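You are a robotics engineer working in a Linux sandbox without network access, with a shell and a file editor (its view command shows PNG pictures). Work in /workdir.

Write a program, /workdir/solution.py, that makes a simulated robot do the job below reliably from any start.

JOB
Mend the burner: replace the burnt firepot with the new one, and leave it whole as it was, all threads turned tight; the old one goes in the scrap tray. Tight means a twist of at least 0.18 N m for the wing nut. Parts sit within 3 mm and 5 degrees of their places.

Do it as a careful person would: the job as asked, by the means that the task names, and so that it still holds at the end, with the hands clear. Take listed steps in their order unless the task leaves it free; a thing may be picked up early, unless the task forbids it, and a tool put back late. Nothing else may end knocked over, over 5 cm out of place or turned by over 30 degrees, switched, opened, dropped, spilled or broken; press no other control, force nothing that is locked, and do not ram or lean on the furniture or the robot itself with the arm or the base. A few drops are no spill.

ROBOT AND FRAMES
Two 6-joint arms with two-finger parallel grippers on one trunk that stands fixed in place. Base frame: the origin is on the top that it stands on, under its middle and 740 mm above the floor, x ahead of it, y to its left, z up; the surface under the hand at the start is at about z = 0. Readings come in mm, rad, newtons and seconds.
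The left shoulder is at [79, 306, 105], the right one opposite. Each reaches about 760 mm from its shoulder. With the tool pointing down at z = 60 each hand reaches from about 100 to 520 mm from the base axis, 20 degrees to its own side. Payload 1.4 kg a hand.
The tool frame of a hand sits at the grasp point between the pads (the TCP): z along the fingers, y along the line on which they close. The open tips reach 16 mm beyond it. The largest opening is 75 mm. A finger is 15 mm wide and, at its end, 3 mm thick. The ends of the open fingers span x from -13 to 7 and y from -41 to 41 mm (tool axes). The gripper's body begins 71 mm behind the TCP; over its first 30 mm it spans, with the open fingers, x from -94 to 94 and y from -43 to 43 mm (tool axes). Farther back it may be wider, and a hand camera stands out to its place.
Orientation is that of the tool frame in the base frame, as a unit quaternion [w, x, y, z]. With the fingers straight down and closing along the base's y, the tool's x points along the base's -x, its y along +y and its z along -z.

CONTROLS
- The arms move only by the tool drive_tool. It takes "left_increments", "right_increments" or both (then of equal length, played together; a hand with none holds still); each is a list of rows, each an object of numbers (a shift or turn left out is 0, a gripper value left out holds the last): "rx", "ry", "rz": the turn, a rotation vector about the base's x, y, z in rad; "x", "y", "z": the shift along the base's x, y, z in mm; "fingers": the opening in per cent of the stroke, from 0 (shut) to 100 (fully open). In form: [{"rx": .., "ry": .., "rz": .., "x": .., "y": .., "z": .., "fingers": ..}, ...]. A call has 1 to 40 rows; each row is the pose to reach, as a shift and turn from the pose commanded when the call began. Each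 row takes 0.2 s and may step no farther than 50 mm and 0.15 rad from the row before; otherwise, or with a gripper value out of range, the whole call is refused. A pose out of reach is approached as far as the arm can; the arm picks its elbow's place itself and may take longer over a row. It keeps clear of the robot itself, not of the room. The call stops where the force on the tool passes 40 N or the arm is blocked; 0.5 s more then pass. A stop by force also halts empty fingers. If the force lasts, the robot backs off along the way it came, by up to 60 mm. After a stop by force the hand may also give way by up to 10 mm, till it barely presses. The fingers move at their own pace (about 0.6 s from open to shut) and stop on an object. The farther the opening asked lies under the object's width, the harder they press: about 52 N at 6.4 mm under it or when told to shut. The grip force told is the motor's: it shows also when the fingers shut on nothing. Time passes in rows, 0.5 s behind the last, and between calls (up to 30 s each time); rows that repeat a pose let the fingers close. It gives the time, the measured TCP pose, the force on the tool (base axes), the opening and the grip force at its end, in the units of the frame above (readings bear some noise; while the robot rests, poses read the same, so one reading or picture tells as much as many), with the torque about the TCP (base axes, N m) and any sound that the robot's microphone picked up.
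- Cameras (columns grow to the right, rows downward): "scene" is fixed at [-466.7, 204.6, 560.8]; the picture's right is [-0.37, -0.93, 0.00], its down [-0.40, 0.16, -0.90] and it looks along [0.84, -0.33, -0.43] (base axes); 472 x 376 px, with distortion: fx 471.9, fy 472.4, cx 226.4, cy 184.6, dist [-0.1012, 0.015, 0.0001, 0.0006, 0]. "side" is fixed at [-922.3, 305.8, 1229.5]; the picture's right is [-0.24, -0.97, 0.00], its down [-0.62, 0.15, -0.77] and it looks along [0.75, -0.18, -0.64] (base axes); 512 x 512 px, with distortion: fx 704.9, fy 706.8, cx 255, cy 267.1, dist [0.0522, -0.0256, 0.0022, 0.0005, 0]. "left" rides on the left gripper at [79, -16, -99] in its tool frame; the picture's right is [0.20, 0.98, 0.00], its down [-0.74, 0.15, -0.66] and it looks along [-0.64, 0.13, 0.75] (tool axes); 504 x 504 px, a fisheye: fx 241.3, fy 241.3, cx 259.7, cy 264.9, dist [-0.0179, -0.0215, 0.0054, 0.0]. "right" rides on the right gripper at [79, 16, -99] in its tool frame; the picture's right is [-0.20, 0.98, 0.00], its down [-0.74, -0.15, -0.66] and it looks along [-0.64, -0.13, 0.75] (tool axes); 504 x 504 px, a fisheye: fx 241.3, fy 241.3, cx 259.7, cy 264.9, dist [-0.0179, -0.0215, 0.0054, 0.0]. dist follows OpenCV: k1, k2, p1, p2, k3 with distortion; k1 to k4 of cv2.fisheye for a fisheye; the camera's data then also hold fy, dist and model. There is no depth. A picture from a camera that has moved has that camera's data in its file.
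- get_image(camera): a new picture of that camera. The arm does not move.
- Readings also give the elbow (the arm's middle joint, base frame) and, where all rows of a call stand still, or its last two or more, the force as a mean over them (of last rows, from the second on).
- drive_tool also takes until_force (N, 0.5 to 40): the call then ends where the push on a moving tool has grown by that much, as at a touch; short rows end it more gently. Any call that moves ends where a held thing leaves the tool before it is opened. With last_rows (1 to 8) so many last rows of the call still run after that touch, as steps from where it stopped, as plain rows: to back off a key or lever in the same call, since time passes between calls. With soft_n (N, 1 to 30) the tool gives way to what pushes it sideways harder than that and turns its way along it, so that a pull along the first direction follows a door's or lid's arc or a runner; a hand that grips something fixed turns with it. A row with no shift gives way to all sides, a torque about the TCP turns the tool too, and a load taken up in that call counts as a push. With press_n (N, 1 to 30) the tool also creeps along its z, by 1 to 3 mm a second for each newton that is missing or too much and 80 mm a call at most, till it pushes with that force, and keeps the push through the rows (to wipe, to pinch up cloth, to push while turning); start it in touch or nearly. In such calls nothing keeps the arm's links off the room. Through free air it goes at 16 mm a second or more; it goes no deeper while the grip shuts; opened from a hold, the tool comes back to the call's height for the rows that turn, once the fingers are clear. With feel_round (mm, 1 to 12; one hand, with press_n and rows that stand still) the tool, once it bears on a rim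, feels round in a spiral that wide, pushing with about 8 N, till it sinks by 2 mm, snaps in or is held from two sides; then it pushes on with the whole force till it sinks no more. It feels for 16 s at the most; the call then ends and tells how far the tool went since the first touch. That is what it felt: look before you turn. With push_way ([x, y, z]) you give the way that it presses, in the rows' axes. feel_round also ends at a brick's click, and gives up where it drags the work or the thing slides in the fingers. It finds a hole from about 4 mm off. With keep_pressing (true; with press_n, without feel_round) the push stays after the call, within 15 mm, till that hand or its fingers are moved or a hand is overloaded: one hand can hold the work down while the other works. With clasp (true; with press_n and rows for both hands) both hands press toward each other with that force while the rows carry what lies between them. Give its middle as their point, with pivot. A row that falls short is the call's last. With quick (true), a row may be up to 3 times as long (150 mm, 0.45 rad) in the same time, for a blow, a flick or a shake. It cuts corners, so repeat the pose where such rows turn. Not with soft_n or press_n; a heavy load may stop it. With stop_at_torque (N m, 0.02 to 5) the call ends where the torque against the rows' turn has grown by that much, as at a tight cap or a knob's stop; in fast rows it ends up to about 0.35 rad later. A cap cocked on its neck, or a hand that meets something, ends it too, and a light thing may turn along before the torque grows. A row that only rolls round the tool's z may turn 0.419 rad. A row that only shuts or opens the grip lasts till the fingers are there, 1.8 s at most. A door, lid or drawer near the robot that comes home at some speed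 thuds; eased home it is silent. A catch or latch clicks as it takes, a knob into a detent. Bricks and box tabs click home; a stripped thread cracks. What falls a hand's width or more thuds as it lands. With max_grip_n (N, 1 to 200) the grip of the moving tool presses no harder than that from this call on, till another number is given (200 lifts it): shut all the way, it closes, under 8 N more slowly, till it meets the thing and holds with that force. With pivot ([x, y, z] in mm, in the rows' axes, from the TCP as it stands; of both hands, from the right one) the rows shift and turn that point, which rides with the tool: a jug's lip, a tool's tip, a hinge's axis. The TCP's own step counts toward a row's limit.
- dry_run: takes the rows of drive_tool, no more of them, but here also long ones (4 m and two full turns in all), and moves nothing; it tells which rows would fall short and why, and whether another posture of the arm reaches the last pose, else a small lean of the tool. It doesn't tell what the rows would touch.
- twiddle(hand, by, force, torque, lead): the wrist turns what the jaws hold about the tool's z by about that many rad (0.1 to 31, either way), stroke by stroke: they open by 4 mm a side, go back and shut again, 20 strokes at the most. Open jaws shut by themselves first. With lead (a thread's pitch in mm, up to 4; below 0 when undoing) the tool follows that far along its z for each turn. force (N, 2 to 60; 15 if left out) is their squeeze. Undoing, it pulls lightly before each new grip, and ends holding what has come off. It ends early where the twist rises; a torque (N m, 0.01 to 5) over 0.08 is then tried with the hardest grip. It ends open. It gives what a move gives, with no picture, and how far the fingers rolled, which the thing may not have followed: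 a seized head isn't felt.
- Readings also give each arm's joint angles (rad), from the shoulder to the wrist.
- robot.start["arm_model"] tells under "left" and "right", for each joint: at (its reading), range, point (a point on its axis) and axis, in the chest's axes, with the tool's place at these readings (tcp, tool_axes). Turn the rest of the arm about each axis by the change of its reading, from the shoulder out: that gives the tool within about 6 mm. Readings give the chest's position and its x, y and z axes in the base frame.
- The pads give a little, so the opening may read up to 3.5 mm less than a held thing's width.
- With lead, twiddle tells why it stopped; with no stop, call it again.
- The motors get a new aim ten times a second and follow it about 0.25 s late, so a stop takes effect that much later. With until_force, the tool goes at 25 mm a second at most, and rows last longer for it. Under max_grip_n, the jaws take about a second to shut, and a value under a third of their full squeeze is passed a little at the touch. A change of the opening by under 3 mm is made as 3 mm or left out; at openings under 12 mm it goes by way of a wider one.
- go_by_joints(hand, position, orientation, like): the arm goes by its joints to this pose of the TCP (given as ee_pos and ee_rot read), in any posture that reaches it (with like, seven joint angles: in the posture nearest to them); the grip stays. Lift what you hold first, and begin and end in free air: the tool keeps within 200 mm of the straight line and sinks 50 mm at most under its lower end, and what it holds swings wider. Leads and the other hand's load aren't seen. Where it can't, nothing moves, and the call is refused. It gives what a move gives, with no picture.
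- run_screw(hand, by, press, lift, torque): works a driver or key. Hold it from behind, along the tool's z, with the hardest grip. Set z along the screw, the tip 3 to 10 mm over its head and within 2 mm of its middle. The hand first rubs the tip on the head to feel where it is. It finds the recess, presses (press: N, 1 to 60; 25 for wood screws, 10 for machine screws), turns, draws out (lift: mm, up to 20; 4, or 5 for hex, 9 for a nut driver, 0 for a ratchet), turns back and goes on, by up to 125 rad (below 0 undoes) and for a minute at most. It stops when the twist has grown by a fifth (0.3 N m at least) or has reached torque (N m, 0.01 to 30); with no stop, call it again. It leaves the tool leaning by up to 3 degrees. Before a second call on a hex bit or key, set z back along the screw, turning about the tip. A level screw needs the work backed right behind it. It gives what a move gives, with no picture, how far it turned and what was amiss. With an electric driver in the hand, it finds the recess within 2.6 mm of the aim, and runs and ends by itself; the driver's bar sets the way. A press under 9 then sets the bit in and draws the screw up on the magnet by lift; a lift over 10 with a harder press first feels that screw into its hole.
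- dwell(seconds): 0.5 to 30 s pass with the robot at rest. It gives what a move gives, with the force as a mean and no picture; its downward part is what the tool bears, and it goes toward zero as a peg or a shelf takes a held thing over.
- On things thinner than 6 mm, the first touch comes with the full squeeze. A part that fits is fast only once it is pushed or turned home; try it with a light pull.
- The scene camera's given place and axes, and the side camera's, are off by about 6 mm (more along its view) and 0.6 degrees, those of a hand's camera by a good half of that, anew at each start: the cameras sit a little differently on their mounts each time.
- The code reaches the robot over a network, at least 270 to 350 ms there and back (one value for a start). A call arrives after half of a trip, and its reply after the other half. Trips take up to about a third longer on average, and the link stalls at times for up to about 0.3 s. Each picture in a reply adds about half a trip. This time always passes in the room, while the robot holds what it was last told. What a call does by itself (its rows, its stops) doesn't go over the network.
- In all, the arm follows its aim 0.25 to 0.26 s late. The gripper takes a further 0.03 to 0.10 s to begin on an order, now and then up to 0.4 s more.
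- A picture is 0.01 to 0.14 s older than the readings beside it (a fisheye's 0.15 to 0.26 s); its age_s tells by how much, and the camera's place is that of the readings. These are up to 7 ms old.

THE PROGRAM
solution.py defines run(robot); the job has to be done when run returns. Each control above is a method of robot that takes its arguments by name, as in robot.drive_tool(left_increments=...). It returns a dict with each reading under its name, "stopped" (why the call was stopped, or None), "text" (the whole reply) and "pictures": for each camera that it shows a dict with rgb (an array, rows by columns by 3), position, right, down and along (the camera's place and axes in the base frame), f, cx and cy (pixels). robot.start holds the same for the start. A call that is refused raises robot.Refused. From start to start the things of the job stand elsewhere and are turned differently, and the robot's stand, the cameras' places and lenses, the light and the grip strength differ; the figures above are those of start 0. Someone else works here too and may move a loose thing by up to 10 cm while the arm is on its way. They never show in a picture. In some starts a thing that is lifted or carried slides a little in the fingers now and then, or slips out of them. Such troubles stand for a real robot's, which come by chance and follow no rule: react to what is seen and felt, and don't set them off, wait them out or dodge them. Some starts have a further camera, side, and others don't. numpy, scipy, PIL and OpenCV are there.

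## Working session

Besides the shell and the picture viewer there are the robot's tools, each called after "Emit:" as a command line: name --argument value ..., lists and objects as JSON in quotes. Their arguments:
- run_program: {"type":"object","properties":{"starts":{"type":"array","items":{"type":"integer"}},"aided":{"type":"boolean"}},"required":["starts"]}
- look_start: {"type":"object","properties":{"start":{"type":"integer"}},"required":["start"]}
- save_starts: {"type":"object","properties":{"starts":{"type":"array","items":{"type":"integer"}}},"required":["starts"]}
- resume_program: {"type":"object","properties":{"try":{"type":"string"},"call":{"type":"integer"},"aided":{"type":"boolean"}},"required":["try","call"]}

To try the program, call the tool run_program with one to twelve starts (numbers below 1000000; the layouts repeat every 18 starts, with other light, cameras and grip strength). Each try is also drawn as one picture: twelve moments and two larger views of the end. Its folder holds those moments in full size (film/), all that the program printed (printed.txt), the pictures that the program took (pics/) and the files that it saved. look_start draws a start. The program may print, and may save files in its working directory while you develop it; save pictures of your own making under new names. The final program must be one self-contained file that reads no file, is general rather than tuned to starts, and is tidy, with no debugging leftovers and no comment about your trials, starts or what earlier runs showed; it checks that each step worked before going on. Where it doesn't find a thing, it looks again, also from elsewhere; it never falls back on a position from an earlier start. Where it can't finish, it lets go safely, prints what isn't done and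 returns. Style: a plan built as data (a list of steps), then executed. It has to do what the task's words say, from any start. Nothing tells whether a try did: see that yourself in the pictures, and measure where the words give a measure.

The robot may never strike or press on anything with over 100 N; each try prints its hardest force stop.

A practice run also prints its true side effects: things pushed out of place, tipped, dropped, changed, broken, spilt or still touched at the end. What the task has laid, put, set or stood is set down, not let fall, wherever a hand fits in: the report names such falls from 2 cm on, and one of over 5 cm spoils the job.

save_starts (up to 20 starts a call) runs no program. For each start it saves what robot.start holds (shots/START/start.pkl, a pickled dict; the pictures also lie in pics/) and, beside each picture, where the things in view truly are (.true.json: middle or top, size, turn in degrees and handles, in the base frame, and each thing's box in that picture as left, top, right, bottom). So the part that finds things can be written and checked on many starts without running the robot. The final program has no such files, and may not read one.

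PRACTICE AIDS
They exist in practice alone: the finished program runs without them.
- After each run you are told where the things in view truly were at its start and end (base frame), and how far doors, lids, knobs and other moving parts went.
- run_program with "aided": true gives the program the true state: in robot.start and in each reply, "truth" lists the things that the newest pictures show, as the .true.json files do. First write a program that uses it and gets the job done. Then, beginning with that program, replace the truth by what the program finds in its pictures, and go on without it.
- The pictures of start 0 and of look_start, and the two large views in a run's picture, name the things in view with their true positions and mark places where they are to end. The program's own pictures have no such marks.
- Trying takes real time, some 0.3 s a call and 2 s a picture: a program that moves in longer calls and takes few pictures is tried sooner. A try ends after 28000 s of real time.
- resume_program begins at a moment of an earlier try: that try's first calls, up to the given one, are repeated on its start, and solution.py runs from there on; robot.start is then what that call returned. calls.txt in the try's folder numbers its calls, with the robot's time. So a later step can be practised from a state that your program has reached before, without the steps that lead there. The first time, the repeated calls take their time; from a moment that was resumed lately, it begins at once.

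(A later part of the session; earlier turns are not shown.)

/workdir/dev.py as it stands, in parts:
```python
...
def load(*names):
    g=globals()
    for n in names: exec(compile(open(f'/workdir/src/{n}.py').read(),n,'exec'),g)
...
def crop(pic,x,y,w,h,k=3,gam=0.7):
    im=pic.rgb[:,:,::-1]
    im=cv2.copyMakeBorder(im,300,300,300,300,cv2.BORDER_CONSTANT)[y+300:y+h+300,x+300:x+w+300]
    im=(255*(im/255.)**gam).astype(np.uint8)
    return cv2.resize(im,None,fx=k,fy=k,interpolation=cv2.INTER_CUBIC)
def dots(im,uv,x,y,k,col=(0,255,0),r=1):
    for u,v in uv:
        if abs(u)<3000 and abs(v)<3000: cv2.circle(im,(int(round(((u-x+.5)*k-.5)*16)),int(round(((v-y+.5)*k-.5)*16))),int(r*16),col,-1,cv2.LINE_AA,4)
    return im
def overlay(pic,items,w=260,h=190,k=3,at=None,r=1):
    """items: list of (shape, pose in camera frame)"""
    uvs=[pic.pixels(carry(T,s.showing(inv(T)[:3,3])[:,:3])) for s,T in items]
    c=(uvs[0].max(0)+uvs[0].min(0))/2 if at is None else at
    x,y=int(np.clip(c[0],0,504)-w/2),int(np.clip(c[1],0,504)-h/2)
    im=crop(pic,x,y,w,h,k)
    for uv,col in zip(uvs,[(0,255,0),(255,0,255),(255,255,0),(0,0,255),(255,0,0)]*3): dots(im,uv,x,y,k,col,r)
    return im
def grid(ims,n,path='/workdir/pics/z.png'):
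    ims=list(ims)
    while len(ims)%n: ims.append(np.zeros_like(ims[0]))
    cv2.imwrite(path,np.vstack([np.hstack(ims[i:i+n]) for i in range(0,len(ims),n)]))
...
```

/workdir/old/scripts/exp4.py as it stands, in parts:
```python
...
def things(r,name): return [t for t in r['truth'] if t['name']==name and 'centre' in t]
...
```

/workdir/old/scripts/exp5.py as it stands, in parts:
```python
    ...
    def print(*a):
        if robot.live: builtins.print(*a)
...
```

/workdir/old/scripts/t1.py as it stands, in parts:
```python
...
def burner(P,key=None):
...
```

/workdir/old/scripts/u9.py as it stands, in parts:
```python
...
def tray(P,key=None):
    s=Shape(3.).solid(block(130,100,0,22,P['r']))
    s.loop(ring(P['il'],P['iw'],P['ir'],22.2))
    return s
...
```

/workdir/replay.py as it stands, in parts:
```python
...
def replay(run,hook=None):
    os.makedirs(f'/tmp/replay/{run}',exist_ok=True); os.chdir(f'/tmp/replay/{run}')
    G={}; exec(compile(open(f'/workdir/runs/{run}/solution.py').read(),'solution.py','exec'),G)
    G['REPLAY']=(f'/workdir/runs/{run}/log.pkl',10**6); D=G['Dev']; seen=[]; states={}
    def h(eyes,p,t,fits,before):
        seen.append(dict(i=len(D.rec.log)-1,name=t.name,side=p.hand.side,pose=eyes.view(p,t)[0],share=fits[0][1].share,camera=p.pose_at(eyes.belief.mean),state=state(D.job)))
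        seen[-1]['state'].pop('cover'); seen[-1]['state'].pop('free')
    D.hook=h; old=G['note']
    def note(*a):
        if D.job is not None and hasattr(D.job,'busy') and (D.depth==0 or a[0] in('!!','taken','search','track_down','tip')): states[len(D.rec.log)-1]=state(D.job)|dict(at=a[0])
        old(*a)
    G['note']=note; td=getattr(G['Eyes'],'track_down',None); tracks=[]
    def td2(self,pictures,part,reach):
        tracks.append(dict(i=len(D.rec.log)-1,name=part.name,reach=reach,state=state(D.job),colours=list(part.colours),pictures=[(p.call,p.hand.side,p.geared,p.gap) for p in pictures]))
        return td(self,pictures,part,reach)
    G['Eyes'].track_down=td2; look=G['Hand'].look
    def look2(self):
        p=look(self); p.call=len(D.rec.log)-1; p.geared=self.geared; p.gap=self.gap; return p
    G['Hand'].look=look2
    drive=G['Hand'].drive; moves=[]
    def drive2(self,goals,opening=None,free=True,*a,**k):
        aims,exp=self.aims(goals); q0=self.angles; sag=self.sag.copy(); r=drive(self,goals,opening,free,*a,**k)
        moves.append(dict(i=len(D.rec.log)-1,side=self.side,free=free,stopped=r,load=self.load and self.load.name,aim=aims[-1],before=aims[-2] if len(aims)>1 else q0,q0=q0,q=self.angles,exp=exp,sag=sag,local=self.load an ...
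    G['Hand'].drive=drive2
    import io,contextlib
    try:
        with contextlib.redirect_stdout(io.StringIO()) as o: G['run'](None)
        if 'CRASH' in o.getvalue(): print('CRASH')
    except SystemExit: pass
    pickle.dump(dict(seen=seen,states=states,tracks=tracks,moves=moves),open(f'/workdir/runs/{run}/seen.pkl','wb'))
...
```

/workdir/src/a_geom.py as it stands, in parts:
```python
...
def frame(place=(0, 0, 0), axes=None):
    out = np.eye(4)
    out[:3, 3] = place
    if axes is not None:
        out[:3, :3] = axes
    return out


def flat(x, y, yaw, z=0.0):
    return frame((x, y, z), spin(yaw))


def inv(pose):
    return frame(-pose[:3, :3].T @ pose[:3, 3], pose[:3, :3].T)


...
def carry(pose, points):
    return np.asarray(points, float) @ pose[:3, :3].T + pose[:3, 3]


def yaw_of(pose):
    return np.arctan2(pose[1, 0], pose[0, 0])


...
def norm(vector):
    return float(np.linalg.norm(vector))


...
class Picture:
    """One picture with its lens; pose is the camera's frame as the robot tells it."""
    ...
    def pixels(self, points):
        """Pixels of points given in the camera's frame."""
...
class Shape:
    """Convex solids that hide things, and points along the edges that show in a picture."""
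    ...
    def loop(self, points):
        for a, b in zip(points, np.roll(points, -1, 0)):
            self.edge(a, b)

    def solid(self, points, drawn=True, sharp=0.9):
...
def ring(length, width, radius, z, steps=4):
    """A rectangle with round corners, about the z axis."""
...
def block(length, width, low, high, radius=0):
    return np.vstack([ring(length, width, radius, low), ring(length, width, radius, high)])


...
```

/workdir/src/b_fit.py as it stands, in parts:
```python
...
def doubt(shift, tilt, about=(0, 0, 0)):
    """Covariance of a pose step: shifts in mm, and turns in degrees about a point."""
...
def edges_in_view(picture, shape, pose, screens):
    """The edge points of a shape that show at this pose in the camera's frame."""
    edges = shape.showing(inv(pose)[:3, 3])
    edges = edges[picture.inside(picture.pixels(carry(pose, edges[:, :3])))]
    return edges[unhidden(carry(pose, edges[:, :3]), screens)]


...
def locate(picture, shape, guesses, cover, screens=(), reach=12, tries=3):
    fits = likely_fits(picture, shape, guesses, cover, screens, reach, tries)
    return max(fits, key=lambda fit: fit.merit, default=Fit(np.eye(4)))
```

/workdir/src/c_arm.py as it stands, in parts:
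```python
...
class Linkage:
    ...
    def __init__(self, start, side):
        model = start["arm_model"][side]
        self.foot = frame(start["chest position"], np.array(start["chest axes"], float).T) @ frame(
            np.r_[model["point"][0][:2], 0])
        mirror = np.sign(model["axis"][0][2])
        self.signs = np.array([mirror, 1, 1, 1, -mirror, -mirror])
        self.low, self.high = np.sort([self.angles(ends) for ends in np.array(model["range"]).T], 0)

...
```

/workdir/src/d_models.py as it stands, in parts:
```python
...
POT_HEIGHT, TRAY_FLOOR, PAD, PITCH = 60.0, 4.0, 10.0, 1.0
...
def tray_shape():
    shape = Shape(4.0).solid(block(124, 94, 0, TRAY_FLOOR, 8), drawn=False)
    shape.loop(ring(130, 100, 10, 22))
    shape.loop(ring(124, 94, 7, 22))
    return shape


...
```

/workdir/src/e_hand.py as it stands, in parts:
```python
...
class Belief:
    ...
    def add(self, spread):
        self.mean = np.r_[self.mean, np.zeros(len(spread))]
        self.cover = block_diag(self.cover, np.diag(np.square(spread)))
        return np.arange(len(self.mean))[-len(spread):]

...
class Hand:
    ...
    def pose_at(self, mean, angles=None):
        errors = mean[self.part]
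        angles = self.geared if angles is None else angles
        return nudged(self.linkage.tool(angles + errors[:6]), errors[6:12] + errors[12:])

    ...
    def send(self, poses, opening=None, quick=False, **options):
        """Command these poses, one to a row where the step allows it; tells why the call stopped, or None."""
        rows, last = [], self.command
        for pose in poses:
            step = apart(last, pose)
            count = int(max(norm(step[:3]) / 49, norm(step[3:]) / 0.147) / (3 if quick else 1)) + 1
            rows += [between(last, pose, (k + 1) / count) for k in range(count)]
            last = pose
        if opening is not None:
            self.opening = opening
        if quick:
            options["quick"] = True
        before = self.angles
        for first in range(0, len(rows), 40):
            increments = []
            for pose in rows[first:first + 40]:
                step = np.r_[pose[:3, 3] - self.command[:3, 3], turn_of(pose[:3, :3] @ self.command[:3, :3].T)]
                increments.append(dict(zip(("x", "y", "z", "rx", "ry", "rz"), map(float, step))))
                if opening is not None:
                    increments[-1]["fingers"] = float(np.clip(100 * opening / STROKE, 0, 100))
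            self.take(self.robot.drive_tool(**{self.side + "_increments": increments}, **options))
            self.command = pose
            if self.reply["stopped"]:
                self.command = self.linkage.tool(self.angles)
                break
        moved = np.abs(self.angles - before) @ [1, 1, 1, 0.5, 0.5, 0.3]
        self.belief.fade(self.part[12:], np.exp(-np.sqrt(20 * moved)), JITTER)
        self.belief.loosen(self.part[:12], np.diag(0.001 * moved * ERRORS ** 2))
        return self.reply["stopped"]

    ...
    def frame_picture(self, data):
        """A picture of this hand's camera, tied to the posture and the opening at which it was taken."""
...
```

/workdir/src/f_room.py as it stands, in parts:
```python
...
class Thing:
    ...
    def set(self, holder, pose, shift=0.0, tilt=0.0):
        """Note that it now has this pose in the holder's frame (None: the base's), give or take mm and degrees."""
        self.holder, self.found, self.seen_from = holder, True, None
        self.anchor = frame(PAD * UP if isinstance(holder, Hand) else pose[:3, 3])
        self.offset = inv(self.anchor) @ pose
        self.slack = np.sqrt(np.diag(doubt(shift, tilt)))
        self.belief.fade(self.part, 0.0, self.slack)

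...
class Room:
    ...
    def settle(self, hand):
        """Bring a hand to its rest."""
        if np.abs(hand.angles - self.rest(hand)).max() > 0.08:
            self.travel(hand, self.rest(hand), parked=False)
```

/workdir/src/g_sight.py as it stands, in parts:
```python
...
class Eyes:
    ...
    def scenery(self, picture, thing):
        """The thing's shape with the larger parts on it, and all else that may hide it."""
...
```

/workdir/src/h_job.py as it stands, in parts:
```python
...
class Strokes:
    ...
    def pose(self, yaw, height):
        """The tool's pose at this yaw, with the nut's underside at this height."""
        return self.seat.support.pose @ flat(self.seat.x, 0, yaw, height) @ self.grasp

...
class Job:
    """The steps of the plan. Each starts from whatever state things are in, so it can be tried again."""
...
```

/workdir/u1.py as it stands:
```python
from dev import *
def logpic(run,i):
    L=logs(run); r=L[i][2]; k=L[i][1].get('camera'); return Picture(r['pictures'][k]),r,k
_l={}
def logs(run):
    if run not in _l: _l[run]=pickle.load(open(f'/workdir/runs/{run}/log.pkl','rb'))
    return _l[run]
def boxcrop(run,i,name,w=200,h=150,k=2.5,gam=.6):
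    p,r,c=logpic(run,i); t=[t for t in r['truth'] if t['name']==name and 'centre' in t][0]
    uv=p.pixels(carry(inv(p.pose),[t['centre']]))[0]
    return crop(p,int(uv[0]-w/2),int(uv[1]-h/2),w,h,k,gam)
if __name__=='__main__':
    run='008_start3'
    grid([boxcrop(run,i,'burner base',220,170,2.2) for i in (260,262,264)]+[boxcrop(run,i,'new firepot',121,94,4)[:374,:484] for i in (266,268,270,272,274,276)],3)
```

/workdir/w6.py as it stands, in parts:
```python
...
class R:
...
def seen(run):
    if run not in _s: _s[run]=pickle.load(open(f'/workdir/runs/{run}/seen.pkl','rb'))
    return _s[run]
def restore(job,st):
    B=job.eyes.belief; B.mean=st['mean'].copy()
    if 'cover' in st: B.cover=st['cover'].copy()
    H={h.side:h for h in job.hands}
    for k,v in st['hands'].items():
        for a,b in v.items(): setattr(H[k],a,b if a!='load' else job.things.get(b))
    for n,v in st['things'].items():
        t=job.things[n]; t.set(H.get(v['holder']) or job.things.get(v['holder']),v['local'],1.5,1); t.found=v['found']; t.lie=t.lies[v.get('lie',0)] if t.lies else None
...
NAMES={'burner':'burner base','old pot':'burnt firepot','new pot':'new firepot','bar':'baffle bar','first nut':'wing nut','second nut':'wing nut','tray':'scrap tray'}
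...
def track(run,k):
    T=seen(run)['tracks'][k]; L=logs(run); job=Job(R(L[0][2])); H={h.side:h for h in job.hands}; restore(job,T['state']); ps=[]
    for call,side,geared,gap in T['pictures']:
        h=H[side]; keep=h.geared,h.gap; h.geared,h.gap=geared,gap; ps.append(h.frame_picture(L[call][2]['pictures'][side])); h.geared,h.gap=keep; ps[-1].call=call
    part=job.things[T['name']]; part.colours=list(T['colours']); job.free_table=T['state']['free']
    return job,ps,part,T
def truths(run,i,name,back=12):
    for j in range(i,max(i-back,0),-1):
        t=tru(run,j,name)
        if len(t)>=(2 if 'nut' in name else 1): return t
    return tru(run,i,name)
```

```bash
cd /workdir && for d in runs/00[5-9]* runs/01*; do grep -H "left the tool" $d/calls.txt $d/notes.txt $d/printed.txt 2>/dev/null | cut -c1-90 | head -3; done | head -20; for p in "012_start11 403" "012_start5 117" "012_start9 187" "013_start26 271" "013_start26 304"; do set -- $p; echo "-- $1"; sed -n "$(($2-9)),$2p" runs/$1/notes.txt | grep -E "taken|STOP|way|pick|park|come_to|set_down" | cut -c1-80; done
```

```text
runs/011_start0/notes.txt:251 537.6 stroke 5 stopped in row 5 (left hand): the held thing 
runs/011_start0/notes.txt:260 562.4 stroke 7 stopped in row 7 (left hand): the held thing 
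runs/011_start0/notes.txt:296 635.6 slow 11 10 stopped in row 2 (left hand): the held thin
runs/011_start12/notes.txt:484 874.9 slow 15 72 stopped in row 2 (right hand): the held th
runs/011_start3/notes.txt:249 548.9 stroke 6 stopped in row 3 (right hand): the held thing
runs/011_start3/notes.txt:253 558.5 stroke 7 stopped in row 4 (right hand): the held thing
runs/011_start5/notes.txt:410 779.4 slow 14 180 stopped in row 2 (right hand): the held th
runs/012_start11/notes.txt:375 821    STOP left stopped in row 1 (left hand): the held thi
runs/012_start11/notes.txt:375 821    !! Trouble('the left arm was stopped in row 1 (left 
runs/012_start11/printed.txt:Trouble: the left arm was stopped in row 1 (left hand): the h
runs/012_start5/notes.txt:98 248  STOP right stopped in row 5 (right hand): the held thing
runs/012_start5/notes.txt:98 248  !! Trouble('the right arm was stopped in row 5 (right ha
runs/012_start5/printed.txt:Trouble: the right arm was stopped in row 5 (right hand): the 
runs/012_start9/notes.txt:153 390   STOP right stopped in row 1 (right hand): the held thi
runs/012_start9/notes.txt:153 390   !! Trouble('the right arm was stopped in row 1 (right 
runs/012_start9/printed.txt:Trouble: the right arm was stopped in row 1 (right hand): the 
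runs/013_start26/notes.txt:223 544  STOP right stopped in row 22 (right hand): the held th
runs/013_start26/notes.txt:223 544  !! Trouble('the right arm was stopped in row 22 (right
runs/013_start26/notes.txt:244 582  STOP right stopped in row 25 (right hand): the held th
-- 012_start11
371 815     taken left gap 13.3 lean 0 
374 819   come_to left burner 35
374 819    way left vias 0 gap 20 
375 821    STOP left stopped in row 1 (left hand): the held thing left the tool;
-- 012_start5
92 238   come_to right burner 35
92 238    way right vias 0 gap 22 
98 248  STOP right stopped in row 5 (right hand): the held thing left the tool; 
-- 012_start9
149 385    taken right gap 23.6 lean 0 
152 388  set_down right bar
152 388   way right vias 2 gap 24 
153 390   STOP right stopped in row 1 (right hand): the held thing left the tool
-- 013_start26
223 544  STOP right stopped in row 22 (right hand): the held thing left the tool
-- 013_start26
238 567   come_to right burner 35
238 567    way right vias 0 gap 22 
244 582  STOP right stopped in row 25 (right hand): the held thing left the tool
```

```bash
cd /workdir && sed -n 108,121p runs/012_start5/notes.txt | cut -c1-150; echo; sed -n 262,274p runs/013_start26/notes.txt | cut -c1-150; echo;  sed -n 298,306p runs/013_start26/notes.txt | cut -c1-150
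```

```text
92 238   see second nut OK ex0.68/37/c0 d [0.0 0.1 -0.3 -0.0 0.0 0.6] loc [68.0 0.1 86.7 0.6 0.0] err [-3 1 0 0] tilt0 
92 238   set_nut 86.68 gap 55.2 tq 0.05 F[-5 -1 -3] err [-3 1 1 0] tilt0 
92 238   come_to right burner 35
92 238    way right vias 0 gap 22 
94 242    see burner OK ex0.85/432/c0 d [-0.7 -0.7 0.2 -0.0 0.2 -0.1] at [381.4 -105.8 0.6 -32.5 0.1] err [-2 1 0 -1] tilt0 
94 242   aim right burner 1.50
95 244    reach miss 1.0 [0.6 0.2 1.2] F[-6 -1 -2] 
96 244    see burner OK ex0.85/408/c1 d [1.1 1.1 0.2 0.1 -0.1 -0.2] at [382.2 -105.5 0.3 -32.6 0.1] err [-2 1 -0 -1] tilt0 
97 246  reach miss 1.3 [-1.0 0.0 -1.3] F[5 2 3] 
98 248  STOP right stopped in row 5 (right hand): the held thing left the tool; the commanded pose is now the F [1 0 0] tq0.01
98 248  !! Trouble('the right arm was stopped in row 5 (right hand): the held thing left the tool; the commanded pose is now the measured one')
98 248 recover
101 253 unscrew second nut
101 253  come_to_nut second nut 0.26

214 524    reach miss 0.4 [-0.1 -0.1 -0.6] F[0 3 3] 
215 524    see burner OK ex0.70/253/c0 d [0.3 -0.0 0.5 -0.0 -0.1 -0.1] at [189.6 29.7 1.1 -79.1 0.2] err [8 -9 1 -3] tilt0 
216 526  reach miss 0.9 [0.1 -0.4 1.6] F[1 1 2] 
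217 529  set_nut 91.25 gap 15.5 tq -1.03 F[1 6 3] err [7 -13 -0 13] tilt0 
218 533  aim right burner 1.30
219 534   reach miss 0.8 [-0.1 0.7 0.7] F[1 2 1] 
220 534   see burner OK ex0.21/129/c10 el0.73/447/c1/0.84 d [-3.3 -10.3 -0.8 -0.1 0.0 7.4] at [179.2 31.2 0.2 -71.7 0.2] err [8 -8 -0 -4] tilt0 
222 538   reach miss 0.5 [0.3 -0.3 -0.1] F[3 4 1] 
222 538  reach miss 0.5 [0.3 -0.3 -0.1] F[3 4 1] 
223 544  STOP right stopped in row 22 (right hand): the held thing left the tool; the commanded pose is now th F [-1 0 -0] tq0.03
223 544  !! Trouble('the right arm was stopped in row 22 (right hand): the held thing left the tool; the commanded pose is now the measured one')
223 544 recover
226 549 unscrew second nut

238 567    way right vias 0 gap 22 
240 571    see burner OK ex0.77/411/c0 d [-0.2 0.3 -0.7 0.1 -0.1 -0.2] at [152.6 31.4 -0.1 -26.8 0.3] err [7 -9 -1 -3] tilt0 
240 571   aim right burner 1.50
241 573    reach miss 1.0 [0.6 0.0 1.3] F[4 5 3] 
242 573    see burner OK ex0.77/450/c1 d [0.2 1.5 1.5 0.2 -0.0 -0.1] at [152.9 31.9 0.8 -26.8 0.4] err [8 -8 0 -3] tilt0 
243 575  reach miss 0.9 [-0.4 -0.8 -0.1] F[2 3 2] 
244 582  STOP right stopped in row 25 (right hand): the held thing left the tool; the commanded pose is now th F [-1 -0 0] tq-0.03
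244 582  !! Trouble('the right arm was stopped in row 25 (right hand): the held thing left the tool; the commanded pose is now the measured one')
244 582 recover
```

```bash
cd /workdir && export OMP_NUM_THREADS=1 OPENBLAS_NUM_THREADS=1; cat > /tmp/a5.py <<'E'
import sys; sys.path.insert(0,'/workdir')
from w6 import *
import re,collections
C=collections.Counter(); ex={}
for d in sorted(glob.glob('/workdir/runs/01[123]*')):
    L=pickle.load(open(d+'/log.pkl','rb'))
    for i,(n,k,r) in enumerate(L):
        if n!='drive_tool': continue
        t=r['text'].split('\n')[0]; key=re.sub(r'-?[\d.]+|left|right','#',t)[:200]
        C[key]+=1; ex.setdefault(key,[]).append((d[-11:],i,t))
for k,c in C.most_common(14): print(c,ex[k][0][:2],ex[k][0][2][:330])
print(L[0][2]['arm_model']['left']['range'])
E
python3 /tmp/a5.py
```

```text
5664 ('/011_start0', 1) t: 7.4
[[-2.58309, 3.01942], [-1.53589, 2.05949], [0.0, 0.0], [0.03491, 3.05433], [-1.53589, 1.53589], [0.03491, 3.10669], [-2.05949, 2.05949]]
```

```bash
cd /workdir && export OMP_NUM_THREADS=1 OPENBLAS_NUM_THREADS=1; cat > /tmp/a5.py <<'E'
import sys; sys.path.insert(0,'/workdir')
from w6 import *
import re,collections
C=collections.Counter(); ex={}
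for d in sorted(glob.glob('/workdir/runs/01[123]*')):
    L=pickle.load(open(d+'/log.pkl','rb'))
    for i,(n,k,r) in enumerate(L):
        if n!='drive_tool': continue
        for t in r['text'].split('\n'):
            if re.match(r'(t|left_|right_|chest|truth)',t): continue
            key=re.sub(r'-?[\d.]+|left|right','#',t)[:90]
            C[key]+=1; ex.setdefault(key,[]).append((d[-11:],i,t))
for k,c in C.most_common(14): print(c,ex[k][0][:2],ex[k][0][2][:400])
E
python3 /tmp/a5.py
```

```text
5664 ('/011_start0', 1) left joints allow a turn about the tool's z of: [2.269, -2.269]
29 ('013_start22', 133) right hand out of reach, approached as far as the arm can: row 2 (row 2: the arm would meet the robot's body; short by 19.0 mm and 0.035 rad)
14 ('/011_start0', 272) left hand out of reach, approached as far as the arm can: row 3 (row 3: joint 6 at its end (1 is at the shoulder); short by 5.0 mm and 0.035 rad)
12 ('/011_start0', 251) stopped in row 5 (left hand): the held thing left the tool; the commanded pose is now the measured one
8 ('/012_start0', 348) stopped in row 4 (left hand): the torque grew by the amount asked; the commanded pose is now the measured one
8 ('013_start34', 333) stops so far: 1, the hardest at 44 N
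4 ('013_start25', 78) heard: thud
1 ('011_start12', 232) right hand out of reach, approached as far as the arm can: row 1 (row 1: the arm can't take that pose from this posture; short by 0.0 mm and 0.052 rad)
1 ('013_start34', 333) stopped in row 2 (right hand): the force on the tool passed its limit at 44 N (the readings are from after the stop); the commanded pose is now the measured one
```

```bash
cd /workdir && export OMP_NUM_THREADS=1 OPENBLAS_NUM_THREADS=1; cat u1.py | head -30; cat > /tmp/a6.py <<'E'
import sys; sys.path.insert(0,'/workdir')
from w6 import *
for d in sorted(glob.glob('/workdir/runs/013*')):
    run=d.split('/')[-1]; T=seen(run)['tracks']
    print(run[4:],' '.join('%d:%s/%d/%d'%(k,t['name'].split()[-1][0]+('1' if 'first' in t['name'] else ''),t['reach'],len(t['pictures'])) for k,t in enumerate(T)))
    logs.__globals__['_l'].clear()
E
python3 /tmp/a6.py
```

```text
from dev import *
def logpic(run,i):
    L=logs(run); r=L[i][2]; k=L[i][1].get('camera'); return Picture(r['pictures'][k]),r,k
_l={}
def logs(run):
    if run not in _l: _l[run]=pickle.load(open(f'/workdir/runs/{run}/log.pkl','rb'))
    return _l[run]
def boxcrop(run,i,name,w=200,h=150,k=2.5,gam=.6):
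    p,r,c=logpic(run,i); t=[t for t in r['truth'] if t['name']==name and 'centre' in t][0]
    uv=p.pixels(carry(inv(p.pose),[t['centre']]))[0]
    return crop(p,int(uv[0]-w/2),int(uv[1]-h/2),w,h,k,gam)
if __name__=='__main__':
    run='008_start3'
    grid([boxcrop(run,i,'burner base',220,170,2.2) for i in (260,262,264)]+[boxcrop(run,i,'new firepot',121,94,4)[:374,:484] for i in (266,268,270,272,274,276)],3)
start19 0:n1/200/3 1:n1/50/3
start22 0:n1/200/3 1:n1/50/3 2:n1/200/3 3:n1/50/1 4:n1/200/3 5:n1/50/1 6:n1/200/3 7:n1/50/2 8:n1/200/3 9:n1/50/1
start25 0:n1/200/3 1:n1/50/3 2:n1/200/3 3:n1/50/3 4:n1/200/3 5:n1/50/3 6:n1/200/3 7:n1/50/3 8:n1/200/3 9:n1/50/3
start26 0:n1/200/3 1:n1/50/3 2:p/200/3 3:p/50/3 4:p/200/3 5:p/50/3 6:p/200/3 7:p/50/3 8:p/200/3 9:p/50/3 10:p/200/3 11:p/50/3 12:p/200/3 13:p/50/3 14:p/200/3 15:p/50/3 16:p/200/3 17:p/50/3 18:p/200/3 19:p/50/3
start28 0:b/200/3 1:b/50/3 2:p/200/3 3:p/50/3 4:p/200/3 5:p/50/3
start30 0:n1/200/3 1:n1/50/3 2:n1/420/11 3:n1/50/3 4:n1/200/3 5:n1/420/11 6:n1/200/3 7:n1/50/3 8:n1/420/11 9:n1/50/3 10:n1/200/3 11:n1/50/3 12:n1/200/3 13:n1/50/3
start31 0:n/200/3 1:n/50/3 2:b/200/3 3:b/50/3 4:b/200/3 5:b/50/3 6:b/200/3 7:b/50/3 8:b/200/3 9:b/50/3 10:b/200/3 11:b/50/3
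start32 0:n1/200/3 1:n1/50/3 2:n1/200/3 3:n1/50/3 4:n1/200/3 5:n1/50/3 6:n1/200/3 7:n1/50/3 8:n1/200/3 9:n1/50/3
start33 0:n1/200/3 1:n1/50/3 2:n/200/3 3:n/50/3 4:b/200/3 5:b/50/3 6:b/200/3 7:b/50/3 8:b/200/3 9:b/50/3 10:b/200/3 11:b/50/3 12:b/200/3 13:b/50/3
start34 0:n1/200/3 1:n1/50/3 2:n/200/3 3:n/50/3 4:n/200/3 5:n/50/3 6:n/200/3 7:n/50/3 8:n/200/3 9:n/50/3 10:n/200/3 11:n/50/3
```

```bash
cd /workdir && export OMP_NUM_THREADS=1 OPENBLAS_NUM_THREADS=1; cat > /tmp/a7.py <<'E'
import sys; sys.path.insert(0,'/workdir')
from w6 import *
ims=[]
for s,k in((30,0),(32,0),(25,0),(22,0),(34,2),(31,0),(33,2)):
    run='013_start%d'%s
    for kk in(k,k+1):
        job,ps,part,T=track(run,kk); tt=truths(run,ps[-1].call,part.name)
        t=[t for t in tt if not abs(t[0][2]-98)<.6][0] if len(tt)>1 and s not in(31,33,34) else min(tt,key=lambda t:norm(t[0]-part.place))
        if kk==k: print(s,t,carry(inv(job.burner.pose),t[0]).round())
        for p in (ps+ps+ps)[:3]:
            uv=p.pixels(carry(inv(p.pose_at(job.eyes.belief.mean)),[t[0]]))[0].clip(0,504)
            ims.append(crop(p,int(uv[0]-50),int(uv[1]-36),100,72,2,.8))
    logs.__globals__['_l'].clear()
grid(ims,6)
E
python3 /tmp/a7.py
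```

```text
30 (array([276., -77., 104.]), -50, 0) [-65.   5. 103.]Traceback (most recent call last):
  File "/tmp/a7.py", line 8, in <module>
    t=[t for t in tt if not abs(t[0][2]-98)<.6][0] if len(tt)>1 and s not in(31,33,34) else min(tt,key=lambda t:norm(t[0]-part.place))
                                                                                            ~~~^^^^^^^^^^^^^^^^^^^^^^^^^^^^^^^^^^^^^^^
ValueError: min() iterable argument is empty
```

View /workdir/pics/z.png

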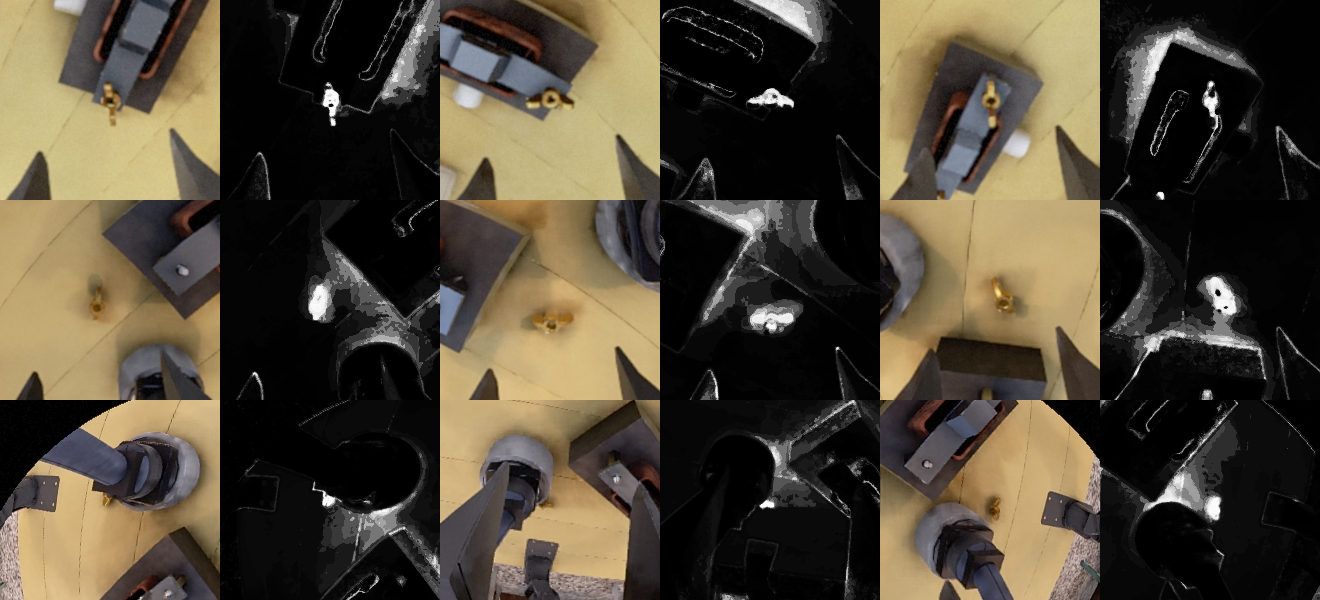

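```bash
cd /workdir && export OMP_NUM_THREADS=1 OPENBLAS_NUM_THREADS=1; cat > mkset.py <<'E'
"""Collects every search of the given runs as a small test case: pictures, state and the true pose."""
import sys
from w6 import *
os.makedirs('/workdir/cases',exist_ok=True)
for run in sys.argv[1:]:
    L=logs(run); last=None
    for k,T in enumerate(seen(run)['tracks']):
        name=T['name']; i=T['i']; others=[v['pose'][:3,3] for n,v in T['state']['things'].items() if 'nut' in n and n!=name and 'nut' in name]
        t=None
        for j in list(range(i,T['pictures'][0][0]-4,-1))+list(range(i,min(i+8,len(L)))):
            c=[x for x in L[j][2].get('truth',[]) if x['name']==NAMES[name] and 'centre' in x and all(norm(x['centre']-o-[0,0,11])>24 for o in others)]
            if c: t=c[0]; break
        if t is None: continue
        B=next(x for j in range(i,0,-1) for x in L[j][2].get('truth',[]) if x['name']=='burner base' and 'centre' in x)
        key=(name,tuple(np.round(t['centre'])),T['reach'])
        if last is None: last=set()
        if key in last: continue
        last.add(key)
        pickle.dump(dict(T=T,start=L[0][2],pics=[L[c][2]['pictures'][s] for c,s,_,_ in T['pictures']],truth=t,burner=B),open(f'/workdir/cases/{run}_{k:02d}.pkl','wb'))
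        print(run[4:],k,name,T['reach'],np.round(t['centre']),round(t['yaw']),t['tilt'])
    logs.__globals__['_l'].clear()
E
python3 mkset.py $(cd runs; ls -d 013*); du -sh cases
```

```text
start19 0 first nut 200 [331. 195. 104.] 53 0
start19 1 first nut 50 [331. 195. 104.] 53 0
start22 0 first nut 200 [ 45. -76.   7.] -170 116
start22 1 first nut 50 [ 45. -76.   7.] -170 116
start25 0 first nut 200 [256. -94.   7.] -22 90
start25 1 first nut 50 [256. -94.   7.] -22 90
start26 0 first nut 200 [194. -14. 104.] 144 0
start26 1 first nut 50 [194. -14. 104.] 144 0
start26 2 old pot 200 [358.  76.  27.] 134 81
start26 3 old pot 50 [358.  76.  27.] 134 81
start26 4 old pot 200 [ 567. -244.   27.] 93 81
start26 5 old pot 50 [ 567. -244.   27.] 93 81
start26 6 old pot 200 [ 566. -216.   27.] 146 81
start26 7 old pot 50 [ 566. -216.   27.] 146 81
start26 8 old pot 200 [ 610. -198.   27.] 124 81
start26 9 old pot 50 [ 610. -198.   27.] 124 81
start26 10 old pot 200 [ 639. -192.   27.] 124 81
start26 11 old pot 50 [ 639. -192.   27.] 124 81
start28 0 bar 200 [246. 308.  92.] -98 0
start28 1 bar 50 [246. 308.  92.] -98 0
start28 2 old pot 200 [257. 326.  67.] -90 19
start28 3 old pot 50 [257. 326.  67.] -90 19
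start28 4 old pot 200 [540. -31.  34.] 163 0
start28 5 old pot 50 [540. -31.  34.] 163 0
start30 0 first nut 200 [276. -77. 104.] -50 0
start30 1 first nut 50 [276. -77. 104.] -50 0
start30 2 first nut 420 [276. -77. 104.] -50 0
start31 0 second nut 200 [284. -97.  11.] 16 0
start31 1 second nut 50 [284. -97.  11.] 16 0
start31 2 bar 200 [359.  51.  10.] -57 0
start31 3 bar 50 [359.  51.  10.] -57 0
start32 2 first nut 200 [93. 48.  7.] -132 90
start32 3 first nut 50 [93. 48.  7.] -132 90
start33 0 first nut 200 [353. -86.  11.] -84 0
start33 1 first nut 50 [353. -86.  11.] -84 0
start33 2 second nut 200 [214. 243.  11.] 57 0
start33 3 second nut 50 [214. 243.  11.] 57 0
start33 4 bar 200 [344. 154.  10.] 122 0
start33 5 bar 50 [344. 154.  10.] 122 0
start34 0 first nut 200 [299. -81. 104.] -59 0
start34 1 first nut 50 [299. -81. 104.] -59 0
start34 2 second nut 200 [329. -84.  61.] -43 0
start34 3 second nut 50 [329. -84.  61.] -43 0
224M	cases
```

```bash
cd /workdir && export OMP_NUM_THREADS=1 OPENBLAS_NUM_THREADS=1; cat > cs.py <<'E'
from dev import *
from w6 import R,restore,NAMES
def case(name):
    C=pickle.load(open(f'/workdir/cases/{name}.pkl','rb')); T=C['T']; job=Job(R(C['start'])); H={h.side:h for h in job.hands}; restore(job,T['state']); ps=[]
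    for (call,side,geared,gap),data in zip(T['pictures'],C['pics']):
        h=H[side]; keep=h.geared,h.gap; h.geared,h.gap=geared,gap; ps.append(h.frame_picture(data)); h.geared,h.gap=keep
    part=job.things[T['name']]; part.colours=list(T['colours']); job.free_table=T['state']['free']
    B=C['burner']; TB=flat(*B['centre'][:2],np.radians(B['yaw']))@frame((0,-15,0))
    if abs(yaw_of(inv(TB)@job.burner.pose))>np.pi/2: TB=TB@flat(0,0,np.pi)
    C['place']=carry(job.burner.pose@inv(TB),C['truth']['centre']) if norm(np.array(C['truth']['centre'])-TB[:3,3])<170 else np.array(C['truth']['centre'])
    return job,ps,part,C
def names(pat=''): return [os.path.basename(f)[:-4] for f in sorted(glob.glob('/workdir/cases/*'+pat+'*.pkl'))]
E
cat > /tmp/a7.py <<'E'
import sys; sys.path.insert(0,'/workdir')
from cs import *
ims=[]
for n in('30_00','30_01','32_02','32_03','25_00','25_01','22_00','22_01','34_02','34_03','31_00','31_01','33_02','33_03'):
    job,ps,part,C=case('013_start'+n)
    for p in (ps+ps+ps)[:3]:
        uv=p.pixels(carry(inv(p.pose_at(job.eyes.belief.mean)),[C['place']]))[0].clip(0,504)
        ims.append(crop(p,int(uv[0]-50),int(uv[1]-36),100,72,2,.8))
grid(ims,6)
E
python3 /tmp/a7.py
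```

```text
(no output)
```

View /workdir/pics/z.png

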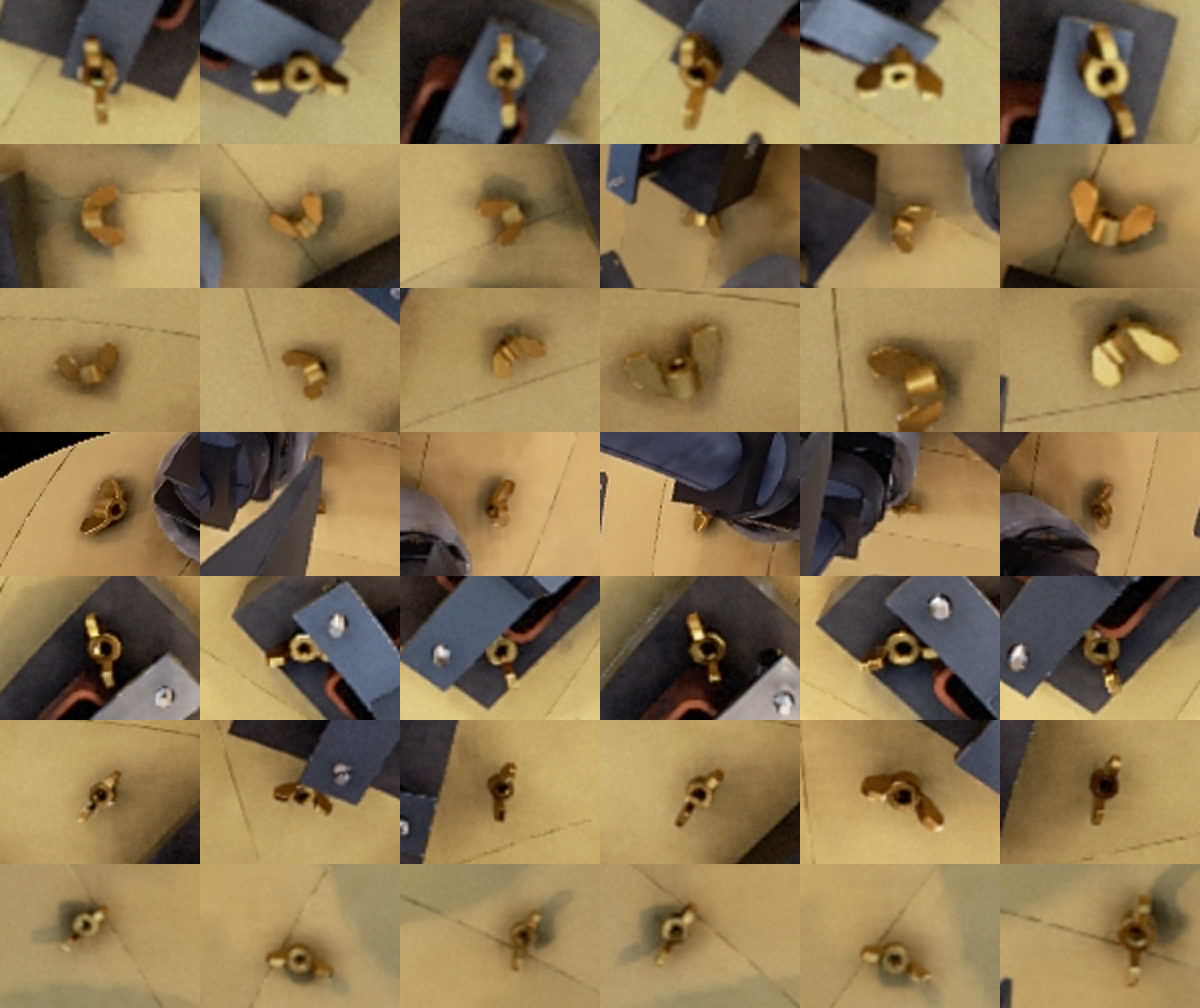

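```bash
cd /workdir && for n in tray burner "new pot" "old pot" bar "first nut" "second nut"; do echo -n "$n: "; cat runs/01[23]*/notes.txt | grep "see $n " | sed -E 's/.* (OK|NO) ex([0-9.]+).*/\2/' | sort -n | awk '{a[NR]=$1} END{printf "n=%d min %s p2 %s p10 %s p50 %s\n",NR,a[1],a[int(NR*.02)+1],a[int(NR*.1)+1],a[int(NR*.5)]}'; done; grep -h "see tray" runs/012*/notes.txt runs/013_start28/notes.txt | sed -E 's/.* (OK|NO) ex([^ ]+) (el[^ ]+)?.*/\2 \3/' | tr '\n' ';' | cut -c1-1500
```

```text
tray: n=42 min 0.27 p2 0.27 p10 0.34 p50 0.56
burner: n=515 min 0.10 p2 0.58 p10 0.66 p50 0.73
new pot: n=57 min 0.69 p2 0.71 p10 0.75 p50 0.80
old pot: n=81 min 0.25 p2 0.35 p10 0.56 p50 0.67
bar: n=69 min 0.63 p2 0.67 p10 0.70 p50 0.76
first nut: n=114 min 0.12 p2 0.51 p10 0.59 p50 0.68
second nut: n=93 min 0.27 p2 0.38 p10 0.45 p50 0.68
0.59/94/c1 el0.39/74/c1/0.49;0.55/93/c2 el0.29/57/c0/0.57;0.56/93/c1 el0.27/55/c1/0.49;0.55/237/c0 el0.55/237/c0/0.61;0.50/80/c0 el0.40/66/c1/0.69;0.50/88/c2 el0.39/68/c0/0.65;0.30/92/c2 el0.00/0/c0/1.00;0.34/43/c26 el0.41/60/c1/0.44;0.27/12/c9 el0.75/27/c1/0.51;0.29/22/c9 el0.76/56/c1/0.89;0.66/105/c2 ;0.53/85/c5 el0.28/60/c2/0.52;0.63/101/c1 ;0.65/268/c1 ;0.63/77/c1 ;0.62/97/c0 ;0.61/98/c0 el0.26/50/c1/0.55;0.64/256/c0 ;0.67/93/c1 ;0.70/109/c1 ;0.69/285/c1 ;0.62/104/c3 ;0.65/118/c4 ;0.65/115/c2 ;0.33/124/c10 el0.15/66/c1/0.47;0.49/80/c1 el0.49/80/c0/0.70;0.49/86/c2 el0.53/92/c1/0.69;0.46/80/c1 el0.47/82/c0/0.70;0.56/194/c13 el0.53/185/c1/0.49;0.61/250/c1 el0.61/249/c1/0.56;0.54/229/c1 el0.54/229/c0/0.62;0.55/236/c1 el0.54/228/c0/0.62;0.41/176/c1 el0.29/121/c0/0.84;0.58/175/c1 el0.56/175/c1/0.61;0.58/236/c2 el0.58/237/c1/0.56;0.56/242/c0 el0.56/237/c0/0.61;0.42/177/c1 el0.28/113/c0/0.81;0.55/167/c1 el0.54/165/c1/0.61;0.57/232/c1 el0.57/232/c1/0.51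;0.54/228/c0 el0.55/229/c0/0.67;0.39/164/c1 el0.27/107/c0/0.80;0.56/167/c1 el0.56/167/c1/0.62;
```

```bash
cd /workdir && export OMP_NUM_THREADS=1 OPENBLAS_NUM_THREADS=1; cat > /tmp/a8.py <<'E'
import sys; sys.path.insert(0,'/workdir')
from w6 import *
S=[]
for run in('012_start0','012_start5','012_start11','013_start28','012_start3','013_start26'):
    for s in seen(run)['seen']:
        if s['name']=='tray': S.append((run,s,logs(run)[s['i']][2]['pictures'][s['side']],logs(run)[0][2]))
    logs.__globals__['_l'].clear()
pickle.dump(S,open('/tmp/tray.pkl','wb')); print(len(S))
ims=[]
for run,s,d,_ in S[::3][:8]:
    p=Picture(d); ims.append(overlay(p,[(tray_shape(),s['pose'])],200,170,2,r=.6))
grid(ims,4)
E
python3 /tmp/a8.py
```

```text
36
```

View /workdir/pics/z.png

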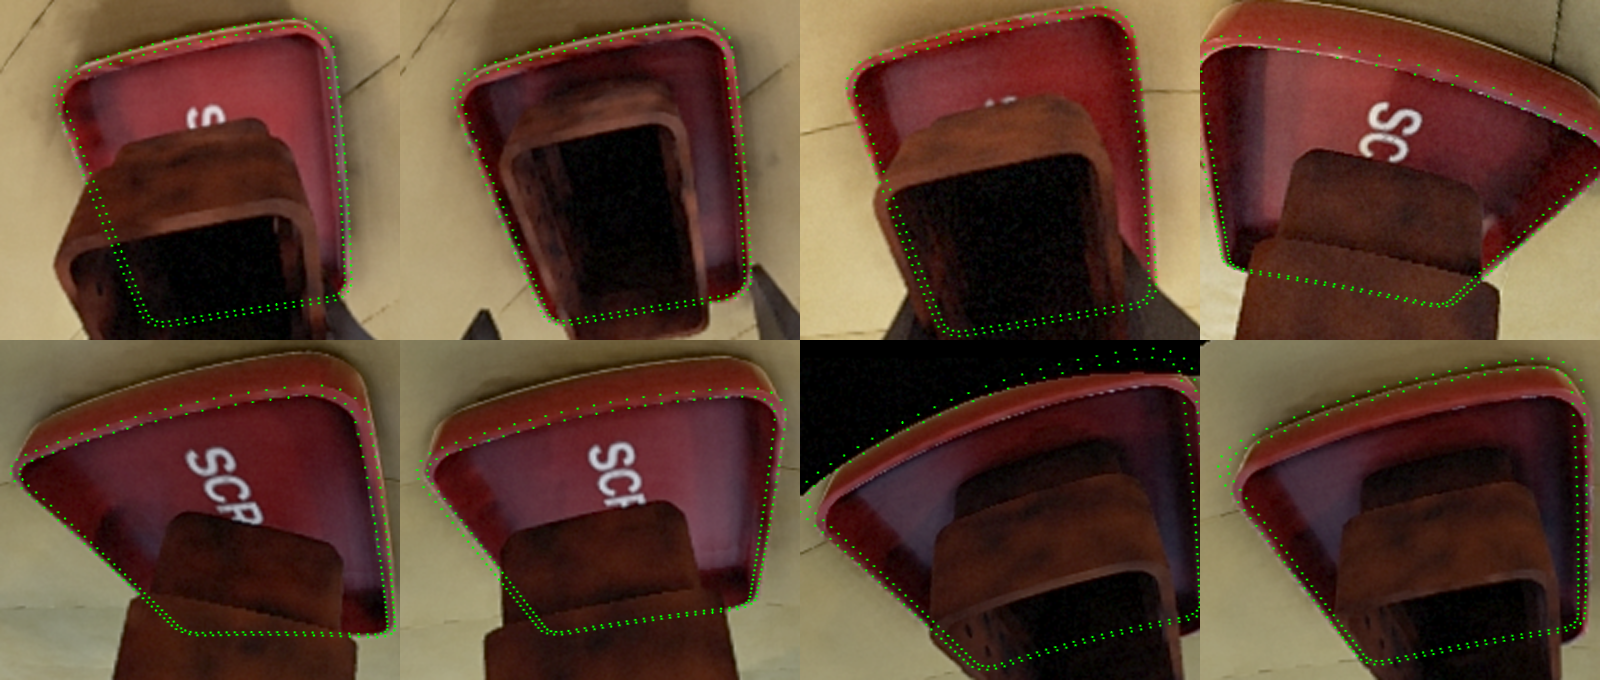

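```bash
cd /workdir && export OMP_NUM_THREADS=1 OPENBLAS_NUM_THREADS=1; cat > /tmp/a9.py <<'E'
import sys; sys.path.insert(0,'/workdir')
from w6 import *
S=pickle.load(open('/tmp/tray.pkl','rb'))
def new(foot=0,inner=3):
    shape = Shape().solid(block(124, 94, 0, TRAY_FLOOR, 8), drawn=False)
    shape.edges = Shape(4.0).solid(np.vstack([ring(130-foot,100-foot,10,0),ring(130,100,10,22)]), sharp=3).edges
    shape.loop(ring(130-2*inner, 100-2*inner, 10-inner, 22))
    return shape
J=[]
for run,s,d,st in S:
    job=Job(R(st)); restore(job,s['state']); H={h.side:h for h in job.hands}; J.append((job,H[s['side']].frame_picture(d),s))
for name,sh in(('old',tray_shape()),('new',new()),('f2',new(2)),('i2',new(0,2)),('i4',new(0,4))):
    out=[]
    for job,p,s in J:
        t=job.things['tray']; scr=job.eyes.scenery(p,t)[1]
        f=locate(p,sh,[s['pose']],doubt(8,2),scr,20); out.append(f.share)
    print(name,np.round(np.sort(out)*100).astype(int))
E
python3 /tmp/a9.py
```

```text
old [29 36 36 39 40 40 41 42 42 43 44 45 45 45 46 48 48 50 50 51 53 55 56 56 57 57 57 59 60 62 62 63 63 65 65 66]
new [37 42 42 42 43 44 45 47 47 48 49 50 51 51 52 52 53 56 56 57 58 59 60 62 62 62 64 65 65 65 66 67 68 68 69 69]
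f2 [37 37 37 38 43 43 44 44 46 46 48 48 49 49 50 55 55 55 56 58 58 59 59 59 60 60 61 61 63 65 65 66 66 67 68 68]
i2 [33 40 40 46 46 46 47 47 48 48 50 52 53 54 55 58 59 59 60 61 62 62 63 65 65 65 66 67 68 68 68 71 71 72 72 74]
i4 [37 38 41 41 41 42 43 43 43 43 45 46 46 48 49 49 51 52 52 53 53 54 55 55 56 56 57 57 58 59 59 59 60 65 65 69]
```

```bash
cd /workdir && export OMP_NUM_THREADS=1 OPENBLAS_NUM_THREADS=1; cat > /tmp/a9.py <<'E'
import sys; sys.path.insert(0,'/workdir')
from w6 import *
S=pickle.load(open('/tmp/tray.pkl','rb'))
def new(P):
    shape = Shape().solid(block(124, 94, 0, TRAY_FLOOR, 8), drawn=False)
    shape.edges = Shape(4.0).solid(np.vstack([ring(130-P['foot'],100-P['foot'],P['r'],P['z0']),ring(130,100,P['r'],P['h'])]), sharp=3).edges
    shape.loop(ring(130-2*P['i'], 100-2*P['i'], P['ri'], P['hi']))
    return shape
J=[]
for run,s,d,st in S:
    job=Job(R(st)); restore(job,s['state']); H={h.side:h for h in job.hands}; p=H[s['side']].frame_picture(d); J.append([p,s['pose'],job.eyes.scenery(p,job.things['tray'])[1]])
P=dict(foot=0,r=10,z0=0,h=22,i=2,ri=8,hi=22)
for j in J: j[1]=locate(j[0],new(P),[j[1]],doubt(8,2),j[2],20).pose
def sc(P):
    sh=new(P); return [settle(p,sh,T,T,doubt(4,1),scr) for p,T,scr in J]
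best=np.mean([f.share for f in sc(P)])
for st in(1.5,.7):
  for k in P:
    for d in(st,-st):
        while True:
            Q=dict(P); Q[k]+=d; v=np.mean([f.share for f in sc(Q)])
            if v>best+.002: P,best=Q,v
            else: break
F=sc(P); print(P,best,np.round(np.sort([f.share for f in F])*100).astype(int))
o=np.argsort([f.share for f in F])[:4]; ims=[]
for i in o:
    p,T,scr=J[i]; e=edges_in_view(p,new(P),F[i].pose,scr); uv=p.pixels(carry(F[i].pose,e[:,:3])); c=(uv.max(0)+uv.min(0))/2; x,y=int(c[0]-130),int(c[1]-100)
    ims.append(dots(crop(p,x,y,260,200,1.5),uv,x,y,1.5,r=.7))
grid(ims,4)
E
python3 /tmp/a9.py
```

```text
{'foot': -0.8, 'r': 10.7, 'z0': 0, 'h': 19.0, 'i': 2, 'ri': 11.0, 'hi': 22} 0.6764698471928562 [46 53 57 58 59 62 62 62 63 63 64 65 65 66 66 67 67 68 70 70 70 71 72 72 72 73 74 74 74 74 74 75 75 76 76 80]
```

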